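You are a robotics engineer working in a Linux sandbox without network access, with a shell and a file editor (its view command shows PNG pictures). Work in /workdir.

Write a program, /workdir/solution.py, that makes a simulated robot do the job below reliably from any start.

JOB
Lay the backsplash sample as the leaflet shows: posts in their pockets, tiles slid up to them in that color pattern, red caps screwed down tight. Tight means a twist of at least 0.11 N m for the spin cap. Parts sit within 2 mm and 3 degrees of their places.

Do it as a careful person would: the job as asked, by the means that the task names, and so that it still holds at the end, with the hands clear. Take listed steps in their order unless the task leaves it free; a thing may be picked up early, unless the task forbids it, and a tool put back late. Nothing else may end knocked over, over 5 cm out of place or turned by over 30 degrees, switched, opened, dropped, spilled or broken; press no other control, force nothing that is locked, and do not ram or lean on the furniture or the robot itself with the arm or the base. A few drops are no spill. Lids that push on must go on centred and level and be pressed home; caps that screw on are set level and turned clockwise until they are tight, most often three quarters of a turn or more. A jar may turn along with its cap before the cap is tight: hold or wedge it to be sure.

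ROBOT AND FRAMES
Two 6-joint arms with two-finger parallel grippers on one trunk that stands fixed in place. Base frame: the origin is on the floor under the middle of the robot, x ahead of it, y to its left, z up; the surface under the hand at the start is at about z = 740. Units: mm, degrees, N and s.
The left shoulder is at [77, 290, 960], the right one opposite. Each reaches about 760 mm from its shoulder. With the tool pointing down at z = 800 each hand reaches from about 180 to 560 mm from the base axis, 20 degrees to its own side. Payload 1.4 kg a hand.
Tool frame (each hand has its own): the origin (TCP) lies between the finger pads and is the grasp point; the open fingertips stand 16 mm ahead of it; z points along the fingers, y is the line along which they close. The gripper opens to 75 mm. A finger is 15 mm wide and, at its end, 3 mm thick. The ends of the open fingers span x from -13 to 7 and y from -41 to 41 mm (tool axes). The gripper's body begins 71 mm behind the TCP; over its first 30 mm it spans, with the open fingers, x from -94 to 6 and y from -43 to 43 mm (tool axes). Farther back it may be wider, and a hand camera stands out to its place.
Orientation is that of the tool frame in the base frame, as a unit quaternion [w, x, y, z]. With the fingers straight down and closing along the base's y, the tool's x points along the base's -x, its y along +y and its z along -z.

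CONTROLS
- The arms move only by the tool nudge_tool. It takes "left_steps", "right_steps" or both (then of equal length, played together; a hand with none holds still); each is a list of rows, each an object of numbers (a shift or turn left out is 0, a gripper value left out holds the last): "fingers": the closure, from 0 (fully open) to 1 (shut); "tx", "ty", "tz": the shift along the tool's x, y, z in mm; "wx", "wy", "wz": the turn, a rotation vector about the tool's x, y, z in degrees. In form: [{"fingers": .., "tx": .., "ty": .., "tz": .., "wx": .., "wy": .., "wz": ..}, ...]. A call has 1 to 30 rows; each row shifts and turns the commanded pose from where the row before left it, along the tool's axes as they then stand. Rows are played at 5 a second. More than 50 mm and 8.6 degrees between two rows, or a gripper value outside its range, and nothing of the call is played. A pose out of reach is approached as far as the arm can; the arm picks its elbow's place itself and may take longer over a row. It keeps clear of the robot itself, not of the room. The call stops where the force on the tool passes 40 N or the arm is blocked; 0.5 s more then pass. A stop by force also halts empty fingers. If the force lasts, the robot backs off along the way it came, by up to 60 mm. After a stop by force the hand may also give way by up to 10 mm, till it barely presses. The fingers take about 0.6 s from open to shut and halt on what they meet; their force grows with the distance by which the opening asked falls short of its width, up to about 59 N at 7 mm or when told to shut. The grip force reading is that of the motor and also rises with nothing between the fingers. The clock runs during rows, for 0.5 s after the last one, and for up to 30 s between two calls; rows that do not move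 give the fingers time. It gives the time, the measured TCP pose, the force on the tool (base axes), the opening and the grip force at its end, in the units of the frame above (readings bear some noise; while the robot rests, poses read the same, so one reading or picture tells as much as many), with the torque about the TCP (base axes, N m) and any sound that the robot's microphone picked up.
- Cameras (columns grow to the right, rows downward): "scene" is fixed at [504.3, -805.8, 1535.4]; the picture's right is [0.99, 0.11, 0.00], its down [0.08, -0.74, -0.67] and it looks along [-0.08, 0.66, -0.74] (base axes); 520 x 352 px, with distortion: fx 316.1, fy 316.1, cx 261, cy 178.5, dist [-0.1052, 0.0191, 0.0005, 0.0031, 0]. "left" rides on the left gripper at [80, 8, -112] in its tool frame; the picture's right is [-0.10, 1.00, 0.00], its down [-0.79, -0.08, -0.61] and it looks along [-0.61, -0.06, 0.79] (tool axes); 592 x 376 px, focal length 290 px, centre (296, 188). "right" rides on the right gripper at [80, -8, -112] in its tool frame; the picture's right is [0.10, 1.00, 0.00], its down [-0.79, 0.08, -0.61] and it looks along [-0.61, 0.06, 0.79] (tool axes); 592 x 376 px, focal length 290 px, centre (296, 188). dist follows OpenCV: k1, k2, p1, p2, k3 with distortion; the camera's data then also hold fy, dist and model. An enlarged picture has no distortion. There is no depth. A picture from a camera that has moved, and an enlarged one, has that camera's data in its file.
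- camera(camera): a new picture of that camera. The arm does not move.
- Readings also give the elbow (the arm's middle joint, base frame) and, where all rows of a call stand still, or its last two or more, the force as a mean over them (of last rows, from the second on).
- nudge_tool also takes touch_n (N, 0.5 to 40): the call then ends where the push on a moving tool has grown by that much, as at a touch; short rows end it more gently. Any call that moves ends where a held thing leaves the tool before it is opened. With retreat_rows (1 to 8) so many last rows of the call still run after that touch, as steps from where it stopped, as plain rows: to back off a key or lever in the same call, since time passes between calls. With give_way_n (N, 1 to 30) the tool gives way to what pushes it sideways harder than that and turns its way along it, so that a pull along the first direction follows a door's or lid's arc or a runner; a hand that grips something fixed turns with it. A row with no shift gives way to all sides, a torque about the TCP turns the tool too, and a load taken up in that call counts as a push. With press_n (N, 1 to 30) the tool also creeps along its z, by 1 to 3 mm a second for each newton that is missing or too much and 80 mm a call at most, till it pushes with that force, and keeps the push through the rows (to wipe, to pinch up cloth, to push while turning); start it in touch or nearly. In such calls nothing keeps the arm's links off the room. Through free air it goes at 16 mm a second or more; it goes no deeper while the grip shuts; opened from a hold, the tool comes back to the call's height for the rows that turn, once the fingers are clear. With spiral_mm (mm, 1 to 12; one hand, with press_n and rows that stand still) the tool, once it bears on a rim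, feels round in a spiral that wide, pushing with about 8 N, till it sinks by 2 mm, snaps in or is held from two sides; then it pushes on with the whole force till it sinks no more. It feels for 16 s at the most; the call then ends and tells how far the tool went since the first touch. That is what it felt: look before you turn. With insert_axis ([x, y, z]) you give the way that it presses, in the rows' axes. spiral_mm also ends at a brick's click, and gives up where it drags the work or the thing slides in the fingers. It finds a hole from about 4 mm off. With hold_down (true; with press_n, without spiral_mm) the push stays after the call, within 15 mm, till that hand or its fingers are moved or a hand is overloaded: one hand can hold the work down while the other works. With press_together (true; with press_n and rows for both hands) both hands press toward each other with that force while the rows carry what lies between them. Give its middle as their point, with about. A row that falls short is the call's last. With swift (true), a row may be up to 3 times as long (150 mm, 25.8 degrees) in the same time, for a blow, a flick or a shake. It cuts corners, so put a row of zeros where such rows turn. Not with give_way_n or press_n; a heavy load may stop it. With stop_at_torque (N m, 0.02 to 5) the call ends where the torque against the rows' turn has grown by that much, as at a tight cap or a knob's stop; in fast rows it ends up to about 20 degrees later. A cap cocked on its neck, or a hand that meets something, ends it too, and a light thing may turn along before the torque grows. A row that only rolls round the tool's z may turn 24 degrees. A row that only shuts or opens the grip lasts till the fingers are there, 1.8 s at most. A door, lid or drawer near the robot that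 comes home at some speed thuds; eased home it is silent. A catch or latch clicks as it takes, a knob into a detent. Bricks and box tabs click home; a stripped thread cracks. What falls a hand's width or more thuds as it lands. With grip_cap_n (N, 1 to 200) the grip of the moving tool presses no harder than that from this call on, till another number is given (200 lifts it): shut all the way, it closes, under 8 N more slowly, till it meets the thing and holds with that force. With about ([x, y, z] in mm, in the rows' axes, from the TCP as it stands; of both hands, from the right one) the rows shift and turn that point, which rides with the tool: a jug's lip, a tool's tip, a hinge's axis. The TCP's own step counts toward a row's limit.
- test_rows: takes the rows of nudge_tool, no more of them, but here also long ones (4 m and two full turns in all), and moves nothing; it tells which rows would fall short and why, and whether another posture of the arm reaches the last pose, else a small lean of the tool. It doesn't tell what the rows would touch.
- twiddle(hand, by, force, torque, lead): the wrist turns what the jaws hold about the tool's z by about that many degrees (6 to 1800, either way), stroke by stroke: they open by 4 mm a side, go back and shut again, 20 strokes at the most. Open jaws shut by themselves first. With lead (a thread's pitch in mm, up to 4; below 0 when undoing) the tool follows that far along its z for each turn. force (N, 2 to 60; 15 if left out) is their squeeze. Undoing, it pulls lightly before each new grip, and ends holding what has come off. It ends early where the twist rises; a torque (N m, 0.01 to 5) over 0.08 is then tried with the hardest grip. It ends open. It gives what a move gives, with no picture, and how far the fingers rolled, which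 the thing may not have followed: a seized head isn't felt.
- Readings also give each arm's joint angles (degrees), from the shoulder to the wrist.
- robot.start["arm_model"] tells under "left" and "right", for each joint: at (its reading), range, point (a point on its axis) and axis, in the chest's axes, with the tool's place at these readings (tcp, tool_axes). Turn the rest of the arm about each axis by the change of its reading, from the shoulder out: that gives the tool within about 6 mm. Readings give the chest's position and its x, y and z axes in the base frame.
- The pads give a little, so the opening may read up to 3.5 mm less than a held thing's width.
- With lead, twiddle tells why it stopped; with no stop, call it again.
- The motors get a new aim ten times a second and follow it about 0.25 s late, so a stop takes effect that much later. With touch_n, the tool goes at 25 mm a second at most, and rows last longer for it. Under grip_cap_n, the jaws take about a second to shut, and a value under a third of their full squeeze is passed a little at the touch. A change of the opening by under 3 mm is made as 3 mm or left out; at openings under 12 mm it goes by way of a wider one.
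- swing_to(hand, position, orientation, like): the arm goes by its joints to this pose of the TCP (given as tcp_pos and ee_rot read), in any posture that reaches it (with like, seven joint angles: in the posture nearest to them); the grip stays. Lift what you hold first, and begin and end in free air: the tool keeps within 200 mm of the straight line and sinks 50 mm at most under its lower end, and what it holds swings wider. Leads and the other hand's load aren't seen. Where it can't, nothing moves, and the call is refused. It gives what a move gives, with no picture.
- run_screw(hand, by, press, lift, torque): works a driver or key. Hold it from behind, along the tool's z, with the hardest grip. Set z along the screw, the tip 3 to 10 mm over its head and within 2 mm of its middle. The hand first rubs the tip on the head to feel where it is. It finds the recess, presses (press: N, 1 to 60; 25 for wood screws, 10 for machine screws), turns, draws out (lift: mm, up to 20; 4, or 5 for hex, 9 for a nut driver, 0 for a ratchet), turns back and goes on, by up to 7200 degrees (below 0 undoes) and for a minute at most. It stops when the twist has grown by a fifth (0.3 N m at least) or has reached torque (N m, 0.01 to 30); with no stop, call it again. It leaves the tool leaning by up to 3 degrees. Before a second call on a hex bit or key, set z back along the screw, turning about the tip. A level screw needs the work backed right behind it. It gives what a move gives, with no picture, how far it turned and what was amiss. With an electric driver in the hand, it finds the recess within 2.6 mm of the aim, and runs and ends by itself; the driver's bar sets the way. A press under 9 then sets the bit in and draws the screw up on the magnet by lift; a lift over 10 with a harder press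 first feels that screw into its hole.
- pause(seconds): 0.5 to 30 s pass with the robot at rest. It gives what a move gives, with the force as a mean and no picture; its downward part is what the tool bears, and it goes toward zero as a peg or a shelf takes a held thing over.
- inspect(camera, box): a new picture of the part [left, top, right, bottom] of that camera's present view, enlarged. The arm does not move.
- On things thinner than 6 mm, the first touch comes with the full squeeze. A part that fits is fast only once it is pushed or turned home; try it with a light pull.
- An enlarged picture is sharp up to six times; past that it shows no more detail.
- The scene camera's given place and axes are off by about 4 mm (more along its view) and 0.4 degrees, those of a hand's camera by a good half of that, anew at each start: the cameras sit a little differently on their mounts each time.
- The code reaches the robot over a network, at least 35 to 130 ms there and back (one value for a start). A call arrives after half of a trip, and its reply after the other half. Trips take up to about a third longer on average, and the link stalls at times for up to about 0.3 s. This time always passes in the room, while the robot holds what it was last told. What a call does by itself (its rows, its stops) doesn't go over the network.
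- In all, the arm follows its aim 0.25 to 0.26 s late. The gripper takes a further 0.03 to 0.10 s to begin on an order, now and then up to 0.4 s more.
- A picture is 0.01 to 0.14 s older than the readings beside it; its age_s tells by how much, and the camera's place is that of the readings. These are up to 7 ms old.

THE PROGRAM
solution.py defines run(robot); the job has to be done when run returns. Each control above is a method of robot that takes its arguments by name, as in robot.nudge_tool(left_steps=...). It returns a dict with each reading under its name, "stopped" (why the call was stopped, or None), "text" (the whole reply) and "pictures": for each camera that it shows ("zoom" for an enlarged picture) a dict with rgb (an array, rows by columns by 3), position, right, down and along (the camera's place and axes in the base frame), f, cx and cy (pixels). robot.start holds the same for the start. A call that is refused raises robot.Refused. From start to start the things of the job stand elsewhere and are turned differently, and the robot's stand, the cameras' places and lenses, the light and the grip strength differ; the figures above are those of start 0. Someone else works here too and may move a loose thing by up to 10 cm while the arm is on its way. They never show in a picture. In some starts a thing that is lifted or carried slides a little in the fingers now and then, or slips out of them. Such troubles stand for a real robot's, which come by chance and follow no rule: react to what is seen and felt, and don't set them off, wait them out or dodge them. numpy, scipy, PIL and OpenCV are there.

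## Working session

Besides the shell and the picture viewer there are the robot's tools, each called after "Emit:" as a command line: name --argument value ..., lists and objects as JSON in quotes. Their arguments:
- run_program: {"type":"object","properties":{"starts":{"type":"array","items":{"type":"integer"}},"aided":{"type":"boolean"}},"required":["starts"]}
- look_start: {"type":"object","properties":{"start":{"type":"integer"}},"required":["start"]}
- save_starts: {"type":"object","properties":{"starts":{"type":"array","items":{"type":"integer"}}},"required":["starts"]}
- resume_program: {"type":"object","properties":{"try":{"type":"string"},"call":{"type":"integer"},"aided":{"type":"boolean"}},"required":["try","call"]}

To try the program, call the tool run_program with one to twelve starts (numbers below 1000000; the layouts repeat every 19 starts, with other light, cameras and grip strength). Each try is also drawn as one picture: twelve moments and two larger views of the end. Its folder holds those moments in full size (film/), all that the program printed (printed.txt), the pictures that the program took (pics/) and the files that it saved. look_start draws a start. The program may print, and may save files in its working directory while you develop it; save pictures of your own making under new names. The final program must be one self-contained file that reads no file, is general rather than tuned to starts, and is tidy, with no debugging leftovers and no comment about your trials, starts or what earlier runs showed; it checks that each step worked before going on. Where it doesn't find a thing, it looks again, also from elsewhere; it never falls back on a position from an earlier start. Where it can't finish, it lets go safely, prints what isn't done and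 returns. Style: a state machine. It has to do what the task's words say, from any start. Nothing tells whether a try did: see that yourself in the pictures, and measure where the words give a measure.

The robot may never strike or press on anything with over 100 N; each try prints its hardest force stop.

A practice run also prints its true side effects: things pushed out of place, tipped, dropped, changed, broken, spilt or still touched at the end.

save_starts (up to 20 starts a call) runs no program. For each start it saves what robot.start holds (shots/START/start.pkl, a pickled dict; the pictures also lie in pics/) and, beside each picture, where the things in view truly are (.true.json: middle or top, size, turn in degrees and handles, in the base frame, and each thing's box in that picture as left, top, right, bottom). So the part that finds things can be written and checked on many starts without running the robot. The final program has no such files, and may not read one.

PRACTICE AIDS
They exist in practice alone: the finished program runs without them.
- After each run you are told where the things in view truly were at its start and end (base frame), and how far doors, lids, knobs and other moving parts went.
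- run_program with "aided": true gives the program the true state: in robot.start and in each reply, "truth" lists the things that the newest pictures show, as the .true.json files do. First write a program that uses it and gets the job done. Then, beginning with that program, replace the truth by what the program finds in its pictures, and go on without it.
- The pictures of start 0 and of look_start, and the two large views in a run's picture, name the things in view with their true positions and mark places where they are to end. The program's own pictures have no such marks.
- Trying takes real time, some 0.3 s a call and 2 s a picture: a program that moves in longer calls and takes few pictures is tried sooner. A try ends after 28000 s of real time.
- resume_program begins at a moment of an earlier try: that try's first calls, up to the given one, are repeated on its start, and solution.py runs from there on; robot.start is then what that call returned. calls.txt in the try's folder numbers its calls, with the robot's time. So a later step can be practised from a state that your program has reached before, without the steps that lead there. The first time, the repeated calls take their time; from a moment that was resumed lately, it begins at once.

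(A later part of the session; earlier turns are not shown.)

Emit:
run_program --starts '[10,172,194]' --aided true

```text
start 10: the program ran to its end; ended at 181 s after 151 calls; force stops 0; side effects: none; picture: runs/049_start10/film.png
truly, at the start (base frame, mm): tile backer board middle [545.0, -120.0, 749.0], turned 91.0 degrees; green long tile middle [600.0, -473.0, 758.0], turned -98.0 degrees; white long tile middle [653.0, 188.0, 758.0], turned -92.0 degrees; green long tile middle [573.0, 191.0, 758.0], turned -92.0 degrees; white half tile middle [521.0, -462.0, 758.0], turned -98.0 degrees; blue half tile middle [441.0, -452.0, 758.0], turned -98.0 degrees; leveling post middle [442.0, 277.0, 764.0], turned 15.0 degrees; leveling post middle [354.0, -421.0, 764.0], turned 127.0 degrees; spin cap middle [506.0, 271.0, 760.0], turned 156.0 degrees; spin cap middle [457.0, -537.0, 760.0], turned -176.0 degrees; right tile board middle [486.0, -458.0, 747.0], turned -98.0 degrees; left tile board middle [538.0, 193.0, 747.0], turned -92.0 degrees
truly, at the end (base frame, mm): tile backer board middle [545.0, -120.0, 749.0], turned 91.0 degrees; green long tile middle [600.0, -473.0, 758.0], turned -98.0 degrees; white long tile middle [653.0, 188.0, 758.0], turned -92.0 degrees; green long tile middle [573.0, 191.0, 758.0], turned -92.0 degrees; white half tile middle [521.0, -462.0, 758.0], turned -98.0 degrees; blue half tile middle [441.0, -452.0, 758.0], turned -98.0 degrees; leveling post middle [543.0, -44.0, 768.0], turned -89.0 degrees; leveling post middle [546.0, -197.0, 768.0], turned -89.0 degrees; spin cap middle [506.0, 271.0, 760.0], turned 156.0 degrees; spin cap middle [457.0, -537.0, 760.0], turned -176.0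 degrees; right tile board middle [486.0, -458.0, 747.0], turned -98.0 degrees; left tile board middle [538.0, 193.0, 747.0], turned -92.0 degrees
   1 right [  2.9  -3.1   3.   -7.  -10.1   0.1] low [-13.6  18.5  -2.7] miss [ 0.2  0.1 -4.8] slip [ 0.1  0.  -0.1  0.2  0.1  0. ]
   2 right [ -0.6   0.9   4.   -8.  -11.9   1.2] low [-17.4  22.1  -2.6] miss [-7.4 10.6 -4.9] slip [ 0.3 -0.  -0.2  1.3 -0.9  0. ]
 RESULT left post right [-0.4  0.6  0.   0.2  0.4  0. ]
   1 left [-3.5 -3.6  3.  -7.1 10.   0.1] low [12.9 18.1 -2.7] miss [ 0.7 -0.3 -4. ] slip [-0.1 -0.   0.1  0.   0.2  0.1]
   2 left [ 2.7  2.3  7.4 -9.  11.7 -0.1] low [19.  23.7  0.5] miss [ 8.1  8.  -7.9] slip [-0. -0.  0. -0. -0.  0.]
 RESULT right post left [ 7.8  1.4  7.8 -4.5 -7.  -0.2]
[106] The right post does not sit as it should.
   1 right [ 1.9 -2.6  2.8 -6.9 -9.9 -0.2] low [-14.6  19.1  -2.8] miss [ 1.3 -0.6 -4.8] slip [ 0.   0.1 -0.1  0.1 -0.1 -0.2]
   2 right [ -1.1   1.6   4.   -9.5 -11.4  -0.2] low [-17.3  23.1  -3. ] miss [-7.5  9.9 -5.6] slip [-0.1  0.3 -0.3  0.3  0.  -0.1]
 RESULT right post right [-0.5  0.4  0.1  0.   0.1 -0. ]
[150] Not done: rear left green long tile, rear right white long tile, front left white half tile, front middle green long tile, front right blue half tile, left cap, right cap.

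start 172: the program ran to its end; ended at 128 s after 108 calls; force stops 0; side effects: none; picture: runs/049_start172/film.png
truly, at the start (base frame, mm): tile backer board middle [384.0, -96.0, 749.0], turned -98.0 degrees; green long tile middle [533.0, -512.0, 758.0], turned -79.0 degrees; white long tile middle [510.0, 205.0, 758.0], turned -90.0 degrees; green long tile middle [430.0, 205.0, 758.0], turned -90.0 degrees; white half tile middle [455.0, -528.0, 758.0], turned -79.0 degrees; blue half tile middle [376.0, -544.0, 758.0], turned -79.0 degrees; leveling post middle [307.0, 226.0, 764.0], turned -152.0 degrees; leveling post middle [354.0, -456.0, 763.0], turned -149.0 degrees; spin cap middle [238.0, 227.0, 759.0], turned -111.0 degrees; spin cap middle [416.0, -453.0, 760.0], turned -112.0 degrees; right tile board middle [421.0, -535.0, 747.0], turned -79.0 degrees; left tile board middle [395.0, 205.0, 747.0], turned -90.0 degrees; cold handle middle [494.0, 700.0, 787.0], turned -90.0 degrees; knurled bonnet nut middle [500.0, 783.0, 766.0], turned -90.0 degrees; bearing ring middle [590.0, 700.0, 760.0], turned -90.0 degrees
truly, at the end (base frame, mm): tile backer board middle [384.0, -96.0, 749.0], turned -98.0 degrees; green long tile middle [533.0, -512.0, 758.0], turned -79.0 degrees; white long tile middle [510.0, 205.0, 758.0], turned -90.0 degrees; green long tile middle [430.0, 205.0, 758.0], turned -90.0 degrees; white half tile middle [455.0, -528.0, 758.0], turned -79.0 degrees; blue half tile middle [376.0, -544.0, 758.0], turned -79.0 degrees; leveling post middle [394.0, -20.0, 768.0], turned 82.0 degrees; leveling post middle [373.0, -171.0, 768.0], turned -98.0 degrees; spin cap middle [238.0, 227.0, 759.0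], turned -111.0 degrees; spin cap middle [416.0, -453.0, 760.0], turned -112.0 degrees; right tile board middle [421.0, -535.0, 747.0], turned -79.0 degrees; left tile board middle [395.0, 205.0, 747.0], turned -90.0 degrees; cold handle middle [494.0, 700.0, 787.0], turned -90.0 degrees
   1 left [ 2.7  1.3  2.5  6.3 -9.9 -0.1] low [-13.8 -20.4  -2.9] miss [ 0.1  1.7 -4.6] slip [ 0.1 -0.  -0.1 -0.2 -0.1 -0. ]
   2 left [ -1.1  -0.9   3.8   8.8 -11.9  -0.4] low [-17.6 -22.3  -3. ] miss [ -9.5 -10.1  -4.8] slip [ 0.2  0.  -0.2 -0.2 -0.2 -0. ]
 RESULT left post left [-0.6 -0.5 -0.3 -0.5  0.9 -0.3]
   1 right [  3.1   2.4   4.    7.1 -10.    0. ] low [-13.4 -19.3  -1.7] miss [-0.1  0.9 -5.7] slip [ 0.  -0.  -0.  -0.  -0.1 -0. ]
   2 right [  0.   -1.5   5.7   8.7 -11.8  -0. ] low [-16.3 -22.9  -1.1] miss [-9.2 -7.4 -5.6] slip [ 0.1 -0.  -0.3 -0.  -0.1 -0. ]
 RESULT right post right [-0.8 -0.5  0.1 -0.1 -0.4 -0. ]
[107] Not done: rear left green long tile, rear right white long tile, front left white half tile, front middle green long tile, front right blue half tile, left cap, right cap.

start 194: the program ran to its end; ended at 182 s after 169 calls; force stops 0; side effects: none; picture: runs/049_start194/film.png
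truly, at the start (base frame, mm): tile backer board middle [534.0, -80.0, 749.0], turned -80.0 degrees; green long tile middle [610.0, -395.0, 758.0], turned -90.0 degrees; white long tile middle [610.0, 242.0, 758.0], turned -99.0 degrees; green long tile middle [531.0, 255.0, 758.0], turned -99.0 degrees; white half tile middle [530.0, -395.0, 758.0], turned -90.0 degrees; blue half tile middle [450.0, -395.0, 758.0], turned -90.0 degrees; leveling post middle [402.0, 180.0, 762.0], turned 149.0 degrees; leveling post middle [501.0, -491.0, 762.0], turned 49.0 degrees; spin cap middle [334.0, 198.0, 759.0], turned -14.0 degrees; spin cap middle [333.0, -479.0, 758.0], turned 137.0 degrees; right tile board middle [495.0, -395.0, 747.0], turned -90.0 degrees; left tile board middle [496.0, 261.0, 747.0], turned -99.0 degrees
truly, at the end (base frame, mm): tile backer board middle [534.0, -80.0, 749.0], turned -80.0 degrees; green long tile middle [610.0, -395.0, 758.0], turned -90.0 degrees; white long tile middle [610.0, 242.0, 758.0], turned -99.0 degrees; green long tile middle [531.0, 255.0, 758.0], turned -99.0 degrees; white half tile middle [530.0, -395.0, 758.0], turned -90.0 degrees; blue half tile middle [450.0, -395.0, 758.0], turned -90.0 degrees; leveling post middle [521.0, -5.0, 768.0], turned 100.0 degrees; leveling post middle [546.0, -155.0, 768.0], turned -80.0 degrees; spin cap middle [334.0, 198.0, 759.0], turned -14.0 degrees; spin cap middle [333.0, -479.0, 758.0], turned 137.0 degrees; right tile board middle [495.0, -395.0, 747.0], turned -90.0 degrees; left tile board middle [496.0, 261.0, 747.0], turned -99.0 degrees
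   1 left [  3.2   2.1   4.4   6.9 -10.    0.3] low [-13.2 -19.7  -1.2] miss [ 0.4 -0.4 -6.9] slip [ 0. -0. -0. -0.  0.  0.]
   2 left [ -2.4  -1.5   5.7   8.5 -11.1   0. ] low [-18.8 -23.1  -0.7] miss [ -9.2 -10.3  -6.9] slip [-0.3 -0.1  0.4 -0.5  0.3 -0.3]
 RESULT left post left [-0.1  0.2 -0.1 -0.  -0.4 -0.3]
   1 right [-4.8  4.9  4.   7.6  9.4  0.1] low [ 11.8 -16.7  -1.6] miss [ 1.4 -1.8 -6.3] slip [ 0.1  0.  -0.  -0.1  0.1  0. ]
   2 right [ 0.7 -1.3  4.3  7.9 12.   1.3] low [ 17.5 -22.4  -2.2] miss [ 8.5 -9.9 -5.6] slip [ 0.4 -0.  -0.2  1.2 -0.9 -0. ]
 RESULT right post right [ 2.7 -1.5  2.6 -1.3 -0.6 -0.1]
[129] The right post does not sit as it should.
   1 right [  2.5   1.7   3.9   6.9 -10.1   0.1] low [-13.9 -19.9  -1.7] miss [-0.1  1.8 -4.8] slip [-0.1 -0.   0.1 -0.4  0.2 -0. ]
   2 right [-3.  -1.5  3.9  6.  -7.1 -0.6] low [-19.9 -23.   -0.5] miss [-6.  -9.  -3.9] slip [-0.4 -0.   0.6 -2.3  3.1  0.4]
 RESULT right post right [-0.3 -0.6 -0.1  0.1  0.2  0. ]
[168] Not done: rear left green long tile, rear right white long tile, front left white half tile, front middle green long tile, front right blue half tile, left cap, right cap.
```

```bash
cd /workdir; cat build.sh; wc -l parts/*; cat parts/e_plan.py
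```

```text
#!/bin/bash
# ./build.sh [final]
cd /workdir; cat parts/a_geom.py parts/b_shapes.py parts/c_vision.py parts/d_robot.py parts/e_plan.py parts/f_job.py > solution.py
if [ "$1" != final ]; then cat parts/z_dev.py "$@" >> solution.py; fi
python3 -m py_compile solution.py
   178 parts/a_geom.py
   124 parts/b_shapes.py
   331 parts/c_vision.py
   292 parts/d_robot.py
   416 parts/e_plan.py
   658 parts/f_job.py
   139 parts/z_dev.py
  2138 total


# ---------------------------------------------------------------- what goes where, and by which grip

ROW_HOME, ROW_ENTRY = 26.4, 48.4
THREAD_START, THREAD_PITCH = 17., 3.
MARGIN = 80.
MARGIN_SPOTS = [(x, side) for x in (-130, -70, 0, 70, 130) for side in (-1, 1)]


@dataclass(frozen=True)
class Slot:
    """A place on the board, whose label lies at -y. Row 1 is the rear row and row -1 the front one."""
    kind: str
    x: float
    row: int = 0

    @property
    def home(self):
        return shift(self.x, self.row * ROW_HOME, {'post': -POCKET_DEPTH, 'cap': TILE_HEIGHT}.get(self.kind, 0.))

    def __str__(self):
        return f"{('', 'rear ', 'front ')[self.row]}{('middle', 'right', 'left')[int(np.sign(self.x))]} {self.kind}"


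STAGES = [
    [Slot('post', -PITCH), Slot('post', PITCH)],
    [Slot('green long tile', -PITCH, 1), Slot('white long tile', PITCH, 1)],
    [Slot('white half tile', -1.5 * PITCH, -1), Slot('green long tile', 0., -1), Slot('blue half tile', 1.5 * PITCH, -1)],
    [Slot('cap', -PITCH), Slot('cap', PITCH)],
]
SLOTS = [slot for stage in STAGES for slot in stage]


@dataclass(frozen=True)
class Handling:
    """The fingers' gaps before, in and after a grip, its force, and the turns that leave the thing looking the same."""
    opening: float
    width: float
    release: float
    force: float
    spins: tuple


def handling(kind):
    if kind == 'post':
        return Handling(32., 9.5, 28., 35., (0, 180))
    if kind == 'cap':
        return Handling(44., 26.5, 44., 24., tuple(range(0, 360, 45)))
    if kind == 'flange':
        return Handling(54., 36.5, 56., 20., ())
    return Handling(62., 49., 59., 40., (0, 180))


@lru_cache(None)
def surface(kind):
    """Points that cover the tops of a thing's solids."""
    points = []
    for solid in SHAPES[kind].solids:
        low, high = solid.min(0), solid.max(0)
        axes = [np.linspace(low[k], high[k], int((high[k] - low[k]) / 3) + 2) for k in (0, 1)]
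        points += [(x, y, high[2]) for x in axes[0] for y in axes[1] if np.hypot(x, y) <= norm(solid[:, :2]).max() + 0.1]
    return np.array(points)


@dataclass(eq=False)
class Thing:
    """A thing as it is known.

    Credit tells how well the pictures bear it out, and clear whether one of them showed most of its outline.
    Failures are the tool's poses at tries that went wrong.
    """
    kind: str
    pose: np.ndarray
    credit: float = np.inf
    clear: bool = True
    failures: list = field(default_factory=list)

    @property
    def toppled(self):
        return tilt_of(self.pose) > 55

    @property
    def manner(self):
        return handling('flange' if self.toppled else self.kind)

    @property
    def solids(self):
        return [apply(self.pose, solid) for solid in SHAPES[self.kind].solids]

    @property
    def corners(self):
        return np.concatenate(self.solids)

    @property
    def points(self):
        return apply(self.pose, surface(self.kind))

    def failures_like(self, T):
        return sum(norm(twist(inv(T) @ failure)[3:]) < 25 for failure in self.failures)

    def overlaps(self, other):
        def within(a, b):
            x, y, z = abs(apply(inv(a.pose), b.pose[:3, 3]))
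            return x < SHAPES[a.kind].size[0] / 2 + 8 and y < SHAPES[a.kind].size[1] / 2 + 8 and z < 25
        return within(self, other) or within(other, self)


def as_it_rests(kind, pose):
    """A pose from a wide picture, which tells a post's tilt, or a slight one of a cap, too poorly to go by."""
    return levelled(pose, pose[2, 3]) if kind == 'post' or (kind == 'cap' and tilt_of(pose) < 20) else pose


def solids_of(things):
    return [solid for thing in things for solid in thing.solids]


def points_of(things):
    return np.concatenate([thing.points for thing in things] + [np.zeros((0, 3))])


@lru_cache(None)
def gripper_hulls(gap):
    camera = block(50, 56, -150, -100) + (90, 0, 0)
    pieces = gripper_solids(gap) + [camera]
    return [ConvexHull(piece).equations for piece in pieces], np.concatenate(pieces[-2:])


def crowding(T, gap, obstacles):
    """A cost for the gripper at T coming close to these points, or to the table with its body."""
    hulls, body = gripper_hulls(gap)
    if apply(T, body)[:, 2].min() < BOARD_TOP + 18:
        return np.inf
    near = apply(inv(T), obstacles[norm(obstacles - T[:3, 3]) < 170])
    if not len(near):
        return 0.
    room = min((near @ planes[:, :3].T + planes[:, 3]).max(1).min() for planes in hulls)
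    return max(4 - room, 0.) if room > 0 else np.inf


def strain(arm, T, comfort=1.):
    """A cost for the arm's posture at T. It jumps where the room to the nearest limit is less than the comfort asked."""
    q = arm.joints_for(T, 2.)
    if q is None:
        return np.inf
    room = min((np.minimum(q - JOINT_LOW, JOINT_HIGH - q).min() - 2) / 4, (q[2] - 27) / 11,
               arm.camera_room(T) / 40, (room_from_stand(forward(arm.hand, q)) - 3 - arm.caution) / 7)
    if room < 0.15:
        return np.inf
    cost = max(55 - q[2], 0) / 12 + max(abs(q[5]) - 85, 0) / 20 + max(abs(q[4]) - 40, 0) / 20
    return cost + (room < comfort) * (10 + 20 * (comfort - room))


def fingertips(gap):
    """Points along the edges of the fingers' lowest parts, in the tool frame."""
    pieces = gripper_solids(gap)[0:4:2]
    return np.concatenate([piece[:4] + s * (piece[4:] - piece[:4]) for piece in pieces for s in np.linspace(0, 0.6, 17)])


def cap_grip(pitch):
    return tool_pose((0, 0, 23 - min(pitch, 0) / 10), 0, pitch) @ shift(1.5, 0, -6)


@lru_cache(None)
def grips(kind):
    """The poses of the tool, in a thing's frame, in which it can be held, each with a cost."""
    if kind == 'cap':
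        return [(cap_grip(pitch), abs(pitch) / 12) for pitch in (0, -10, -18, -25, 12, 22)]
    if kind == 'post':
        return [(tool_pose((0, 0, 31), yaw, pitch) @ shift(3, 0, 0), abs(pitch) / 12)
                for yaw in range(0, 180, 15) for pitch in (0, -10, -18, -25, 12, 22)]
    offsets = (10, 28, 45, -12, -30, -45) if 'long' in kind else (0, 15, -15)
    found = []
    for pitch, offset in itertools.product((0, 9, 17, 24, -10, -18), offsets):
        tips = apply(tool_pose((0, 0, 0), 0, pitch), fingertips(TILE_WIDTH))
        lift = 1.5 - tips[:, 2].min()
        middle = tips[tips[:, 2] + lift < TILE_HEIGHT, 0].mean()
        found.append((tool_pose((-offset - middle, 0, lift), 0, pitch), abs(pitch) / 15 + abs(offset - offsets[0]) / 35))
    return found


def ways_in(slot):
    """Paths into a slot, as a thing's poses on the board from hovering to resting, each with a cost.

    Posts and tiles go in tilted and short of their places, and are then pushed up to the pocket's corner or a rib.
    A tile may lean sideways for the sake of reach, at the risk that its edge passes over the rib.
    """
    if slot.kind == 'cap':
        return [([shift(slot.x, 0, 36), shift(slot.x, 0, 9)], 0.)]
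    ways = []
    if slot.kind == 'post':
        for i, j in itertools.product((-1, 1), repeat=2):
            corner = (i * FOOT[0] / 2, j * FOOT[1] / 2, 0)
            steps = ((-3.5, 4, 1), (-3.5, -8, 1), (11, -6.5, 1), (10, -7.5, 0))
            ways.append(([shift(slot.x + i * d, j * d, z) @ about(corner, turn(-7 * j * tilted, 10 * i * tilted, 0))
                          for d, z, tilted in steps], 0.))
        return ways
    half = SHAPES[slot.kind].size[0] / 2
    slope = 5. if 'long' in slot.kind else 9.
    leads = [-np.sign(slot.x)] if slot.row > 0 else (-1, 1)
    for lead, lean, nearer in itertools.product(leads, range(-15, 16, 3), (0, 8)):
        corner, outward = (lead * half, -np.sign(lean) * TILE_WIDTH / 2, 0), lead * slot.x > 0
        lowest = ROW_ENTRY - nearer + slot.row * corner[1]
        rib_start = RIB_START if outward or slot.row > 0 else SHORT_RIB_START
        over_rib = max(rib_start - lowest, lowest - RIB_END) * np.tan(np.radians(abs(lean)))
        steps = ((-5, 8, slope), (-5, -6, slope), (8, -6, slope), (6, -3.5, 0), (2, -2.5, 0))
        ways.append(([shift(slot.x + lead * d, slot.row * (ROW_ENTRY - nearer), z)
                      @ about(corner, turn(y=lead * tilt) @ turn(x=lean)) for d, z, tilt in steps],
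                     abs(lean) / 2 + nearer + 2 * outward + 8 * max(over_rib - 1.3, 0)))
    return ways


def ways_aside(kind, spot):
    """The path to a spot on the board's free margin, where a thing can change hands."""
    x, side = spot
    place = shift(x, side * (MARGIN + 10)) if kind.endswith('tile') else flat(x, side * MARGIN, 0, 90)
    return [([shift(z=8) @ place, shift(z=-3) @ place], abs(x) / 200)]


def screened(arm, T, thing):
    """Whether the robot's stand hides some of a thing from the camera, with the tool hovering over T."""
    x, _, z = apply(T, arm.mount[:3, 3]) + 28 * UP
    return x + (thing.pose[0, 3] - 30 - x) * (z - STAND_TOP) / (z - thing.pose[2, 3]) < STAND_FRONT


def best_take(arm, thing, grip, obstacles, comfort=1.):
    """The cost of taking a thing by a grip, and the best of the thing's like poses for it."""
    manner = handling(thing.kind)
    options = []
    for spin in manner.spins:
        pose = thing.pose @ turn(z=spin)
        T = pose @ grip
        cost = strain(arm, T, comfort) + 6 * thing.failures_like(T)
        if cost < np.inf:
            cost += crowding(T, manner.opening, obstacles) + 20 * screened(arm, T, thing)
        options.append((cost, pose))
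    return min(options, key=lambda option: option[0])


def best_put(arm, kind, grip, board, ways, obstacles, comfort=1.):
    """The cost of putting a held thing down on one of these ways, and the best of them."""
    manner = handling(kind)
    best = (np.inf, None)
    for (way, cost), spin in itertools.product(sorted(ways, key=lambda w: w[1]), manner.spins):
        hovering, resting = (board @ pose @ turn(z=spin) @ grip for pose in (way[0], way[-1]))
        if cost < best[0]:
            cost += max(strain(arm, hovering, comfort), strain(arm, resting, comfort))
        if cost < best[0]:
            cost += crowding(shift(z=3) @ resting, manner.release, obstacles)
        if cost < best[0]:
            best = (cost, [pose @ turn(z=spin) for pose in way])
    return best


@dataclass
class Route:
    """The next move of a thing on its way to a slot: along one of these ways, or drawn nearer by so many mm."""
    cost: float
    thing: Thing
    slot: Slot
    arm: Arm = None
    grip: np.ndarray = None
    ways: list = None
    aside: bool = False
    draw: float = 0.


def toward_robot(tile):
    """A frame at the foot of a tile's far side, with x along the way to the robot."""
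    spin = -90 if tile.pose[0, 1] > 0 else 90
    return levelled(tile.pose, tile.pose[2, 3]) @ turn(z=spin) @ shift(-TILE_WIDTH / 2)


def find_route(arms, thing, slot, board, others, vacated):
    """The cheapest way to bring a thing to its slot: directly, by the margin, or after drawing it nearer.

    A tile is only drawn as far as other tiles have lain, which shows that the rails go on.
    """
    kind = thing.kind
    obstacles = points_of(others)
    options = [(arm, grip, cost) for arm in arms for grip, cost in grips(kind)]
    entry = ways_in(slot)
    beside = points_of([other for other in others if kind != 'cap' or other.kind != 'post'])

    def takes(item):
        return np.array([cost + best_take(arm, item, grip, obstacles)[0] for arm, grip, cost in options])

    def puts(ways, points):
        return np.array([best_put(arm, kind, grip, board, ways, points)[0] for arm, grip, _ in options])

    finish = puts(entry, beside)
    legs = [(finish, entry)]
    if (takes(thing) + finish).min() > 4:
        for spot in MARGIN_SPOTS:
            ways = ways_aside(kind, spot)
            resting = Thing(kind, board @ shift(z=3) @ ways[0][0][-1])
            if apart(resting.pose, thing.pose) > 25 and not any(resting.overlaps(other) for other in others):
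                legs.append((puts(ways, obstacles) + 5 + (takes(resting) + finish).min(), ways))

    def cheapest(item):
        start = takes(item)
        totals, ways = min(((start + costs, ways) for costs, ways in legs), key=lambda leg: leg[0].min())
        return Route(totals.min(), thing, slot, *options[totals.argmin()][:2], ways, ways is not entry)

    routes = [cheapest(thing)]
    if kind.endswith('tile') and routes[0].cost > 4 and apart(thing.pose, board) > 220:
        face = toward_robot(thing)
        rails = max([x for x, y, _ in apply(inv(face), np.reshape(vacated, (-1, 3))) if abs(y) < 35 and x < 220] + [25.])
        for length in np.arange(15., min(rails, 110), 15.):
            moved = Thing(kind, shift(*face[:3, 0] * length) @ thing.pose)
            if len(obstacles) and norm(obstacles[:, None, :2] - moved.points[None, ::2, :2]).min() < 10:
                break
            routes.append(Route(cheapest(moved).cost + 3 + length / 40, thing, slot, draw=length))
    return min(routes, key=lambda route: route.cost)


def find_shove(arms, at_work, face, length, obstacles):
    """An arm, a gap and the tool's pose at first touch, to push an upright face along the x axis of its frame."""
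    best = (np.inf, None)
    for yaw, pitch, side in itertools.product((0, 90, 180, 270), (0, 12, 22, -12, -22, -32), range(-40, 41, 8)):
        gap = 0. if yaw % 180 else 30.
        if (gap and side) or np.hypot(pitch, side) > 43:
            continue
        T = tool_pose((0, 0, 0), yaw, pitch, side)
        tips = apply(T, fingertips(gap))
        tips[:, 2] -= (lift := tips[:, 2].min() - max(2.5 - np.hypot(pitch, side) / 15, 0.5))
        low = tips[tips[:, 2] < TILE_HEIGHT]
        overhang = low[:, 0].max() - low[low[:, 2] < 4, 0].max()
        touch = face @ shift(-low[:, 0].max(), -low[:, 1].mean(), -lift) @ T
        way = face[:3, 0]
        for arm in arms:
            cost = (abs(pitch) + abs(side)) / 14 + overhang / 2 + gap / 60 + 2 * (arm is not at_work)
            for T in (shift(*-11 * way) @ touch, shift(*length * way) @ touch):
                cost += strain(arm, T, 0.4) if cost < best[0] else 0
                cost += crowding(T, gap, obstacles) if cost < best[0] else 0
            if cost < best[0]:
                best = (cost, (arm, gap, touch))
    if best[1] is None:
        raise Setback('neither arm can push the tile')
    return best[1]


def find_strokes(arms, at_work, centre):
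    """An arm, a grip, and the yaws between which it can turn a cap that stands here."""
    best = (np.inf, None)
    for arm, (grip, cost) in itertools.product(arms, grips('cap')):
        yaws = np.arange(-200, 201, 10)
        costs = np.array([strain(arm, centre @ turn(z=yaw) @ grip, 1.4) for yaw in yaws])
        for span in (6, 9, 12, 18):
            for first in range(len(yaws) - span):
                total = cost + costs[first:first + span + 1].max() + 36 / span + 1.5 * (arm is not at_work)
                if total < best[0]:
                    best = (total, (arm, grip, yaws[first + span], yaws[first]))
    if best[1] is None:
        raise Setback('neither arm can turn the cap')
    return best[1]


def flange_grip(middle, yaw, lean, facing):
    """The tool's pose with the fingertips on either side of a flange's middle, leaning toward this yaw."""
    return flat(*middle, yaw) @ turn(y=lean) @ tool_pose((0, 0, 0), facing) @ shift(0.5, 0, -11)


def find_swing(arms, cap, board, others):
    """An arm, and the tool's poses to take a toppled cap by its flange and to let it go over the board's margin.

    Between the two the hand swings over so far that the cap falls onto its flange or, failing that, onto its side,
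    where it can be taken again.
    """
    obstacles, gap, tilt = points_of(others), cap.manner.opening, tilt_of(cap.pose)
    yaws = range(0, 360, 30)
    headings = yaws if tilt > 165 else [np.degrees(np.arctan2(cap.pose[1, 2], cap.pose[0, 2]))]
    spots = [board @ shift(x, side * MARGIN) for x, side in MARGIN_SPOTS]
    spots = [spot[:3, 3] for spot in spots if not any(Thing('cap', spot).overlaps(other) for other in others)]
    best = (np.inf, None)
    for arm, facing, lean in itertools.product(arms, (0, 180), (37, 30, 22, 12, 0)):
        takes = [flange_grip(apply(cap.pose, 1.3 * UP), heading, lean, facing) for heading in headings]
        costs = [strain(arm, T, 0.4) + crowding(T, gap, obstacles) + 6 * cap.failures_like(T) for T in takes]
        for back, spot, yaw in itertools.product((41, 35, 28), spots, yaws):
            left = tilt - lean - back
            cost = min(costs) + (lean + back) / 40 + max(left - 32, 0) / 3
            if cost < best[0]:
                height = 3.5 - Thing('cap', turn(y=left)).corners[:, 2].min()
                leave = flange_grip(spot + height * UP, yaw, -back, facing)
                cost += strain(arm, leave, 0.4)
            if cost < best[0] and left > 44:
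                cost += strain(arm, flange_grip(spot + FLANGE_RADIUS * UP, yaw, 30, facing), 0.4)
            if cost < best[0]:
                cost += crowding(leave, gap, obstacles)
            if cost < best[0]:
                best = (cost, (arm, takes[np.argmin(costs)], leave))
    if best[1] is None:
        raise Setback('neither arm can stand the cap up')
    return best[1]


def find_vantage(arms, at_work, thing, height, across=False):
    """An arm, a gap and a pose of the tool, this far above a thing, from which the camera sees its outline.

    A view across the thing's length shows best where its ends lie.
    """
    outline = thing.points[abs(surface(thing.kind)[:, :2] / np.array(SHAPES[thing.kind].size)).max(1) > 0.47]
    best = (np.inf, None)
    for arm, gap in itertools.product(arms, (0., FULL_GAP)):
        for yaw, pitch, back in itertools.product(range(0, 360, 30), (0, -15), (-10, 35, 70, 110, 160)):
            T = levelled(thing.pose, thing.pose[2, 3]) @ turn(z=yaw) @ tool_pose((-back, 0, height), 0, pitch)
            cost = back / 100 - pitch / 40 + 3 * (arm is not at_work) + across * abs(wrap(yaw - 90, 180)) / 12
            if cost < best[0]:
                cost += strain(arm, T, 0.4) + 6 * thing.failures_like(T)
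            if cost < best[0]:
                cost += 8 * (1 - arm.in_sight(T, gap, outline).mean()) + abs(arm.joints_for(T) - arm.q).max() / 100
            if cost < best[0]:
                best = (cost, (arm, gap, T))
    if best[1] is None:
        raise Setback(f'neither hand can look at the {thing.kind}')
    return best[1]
```

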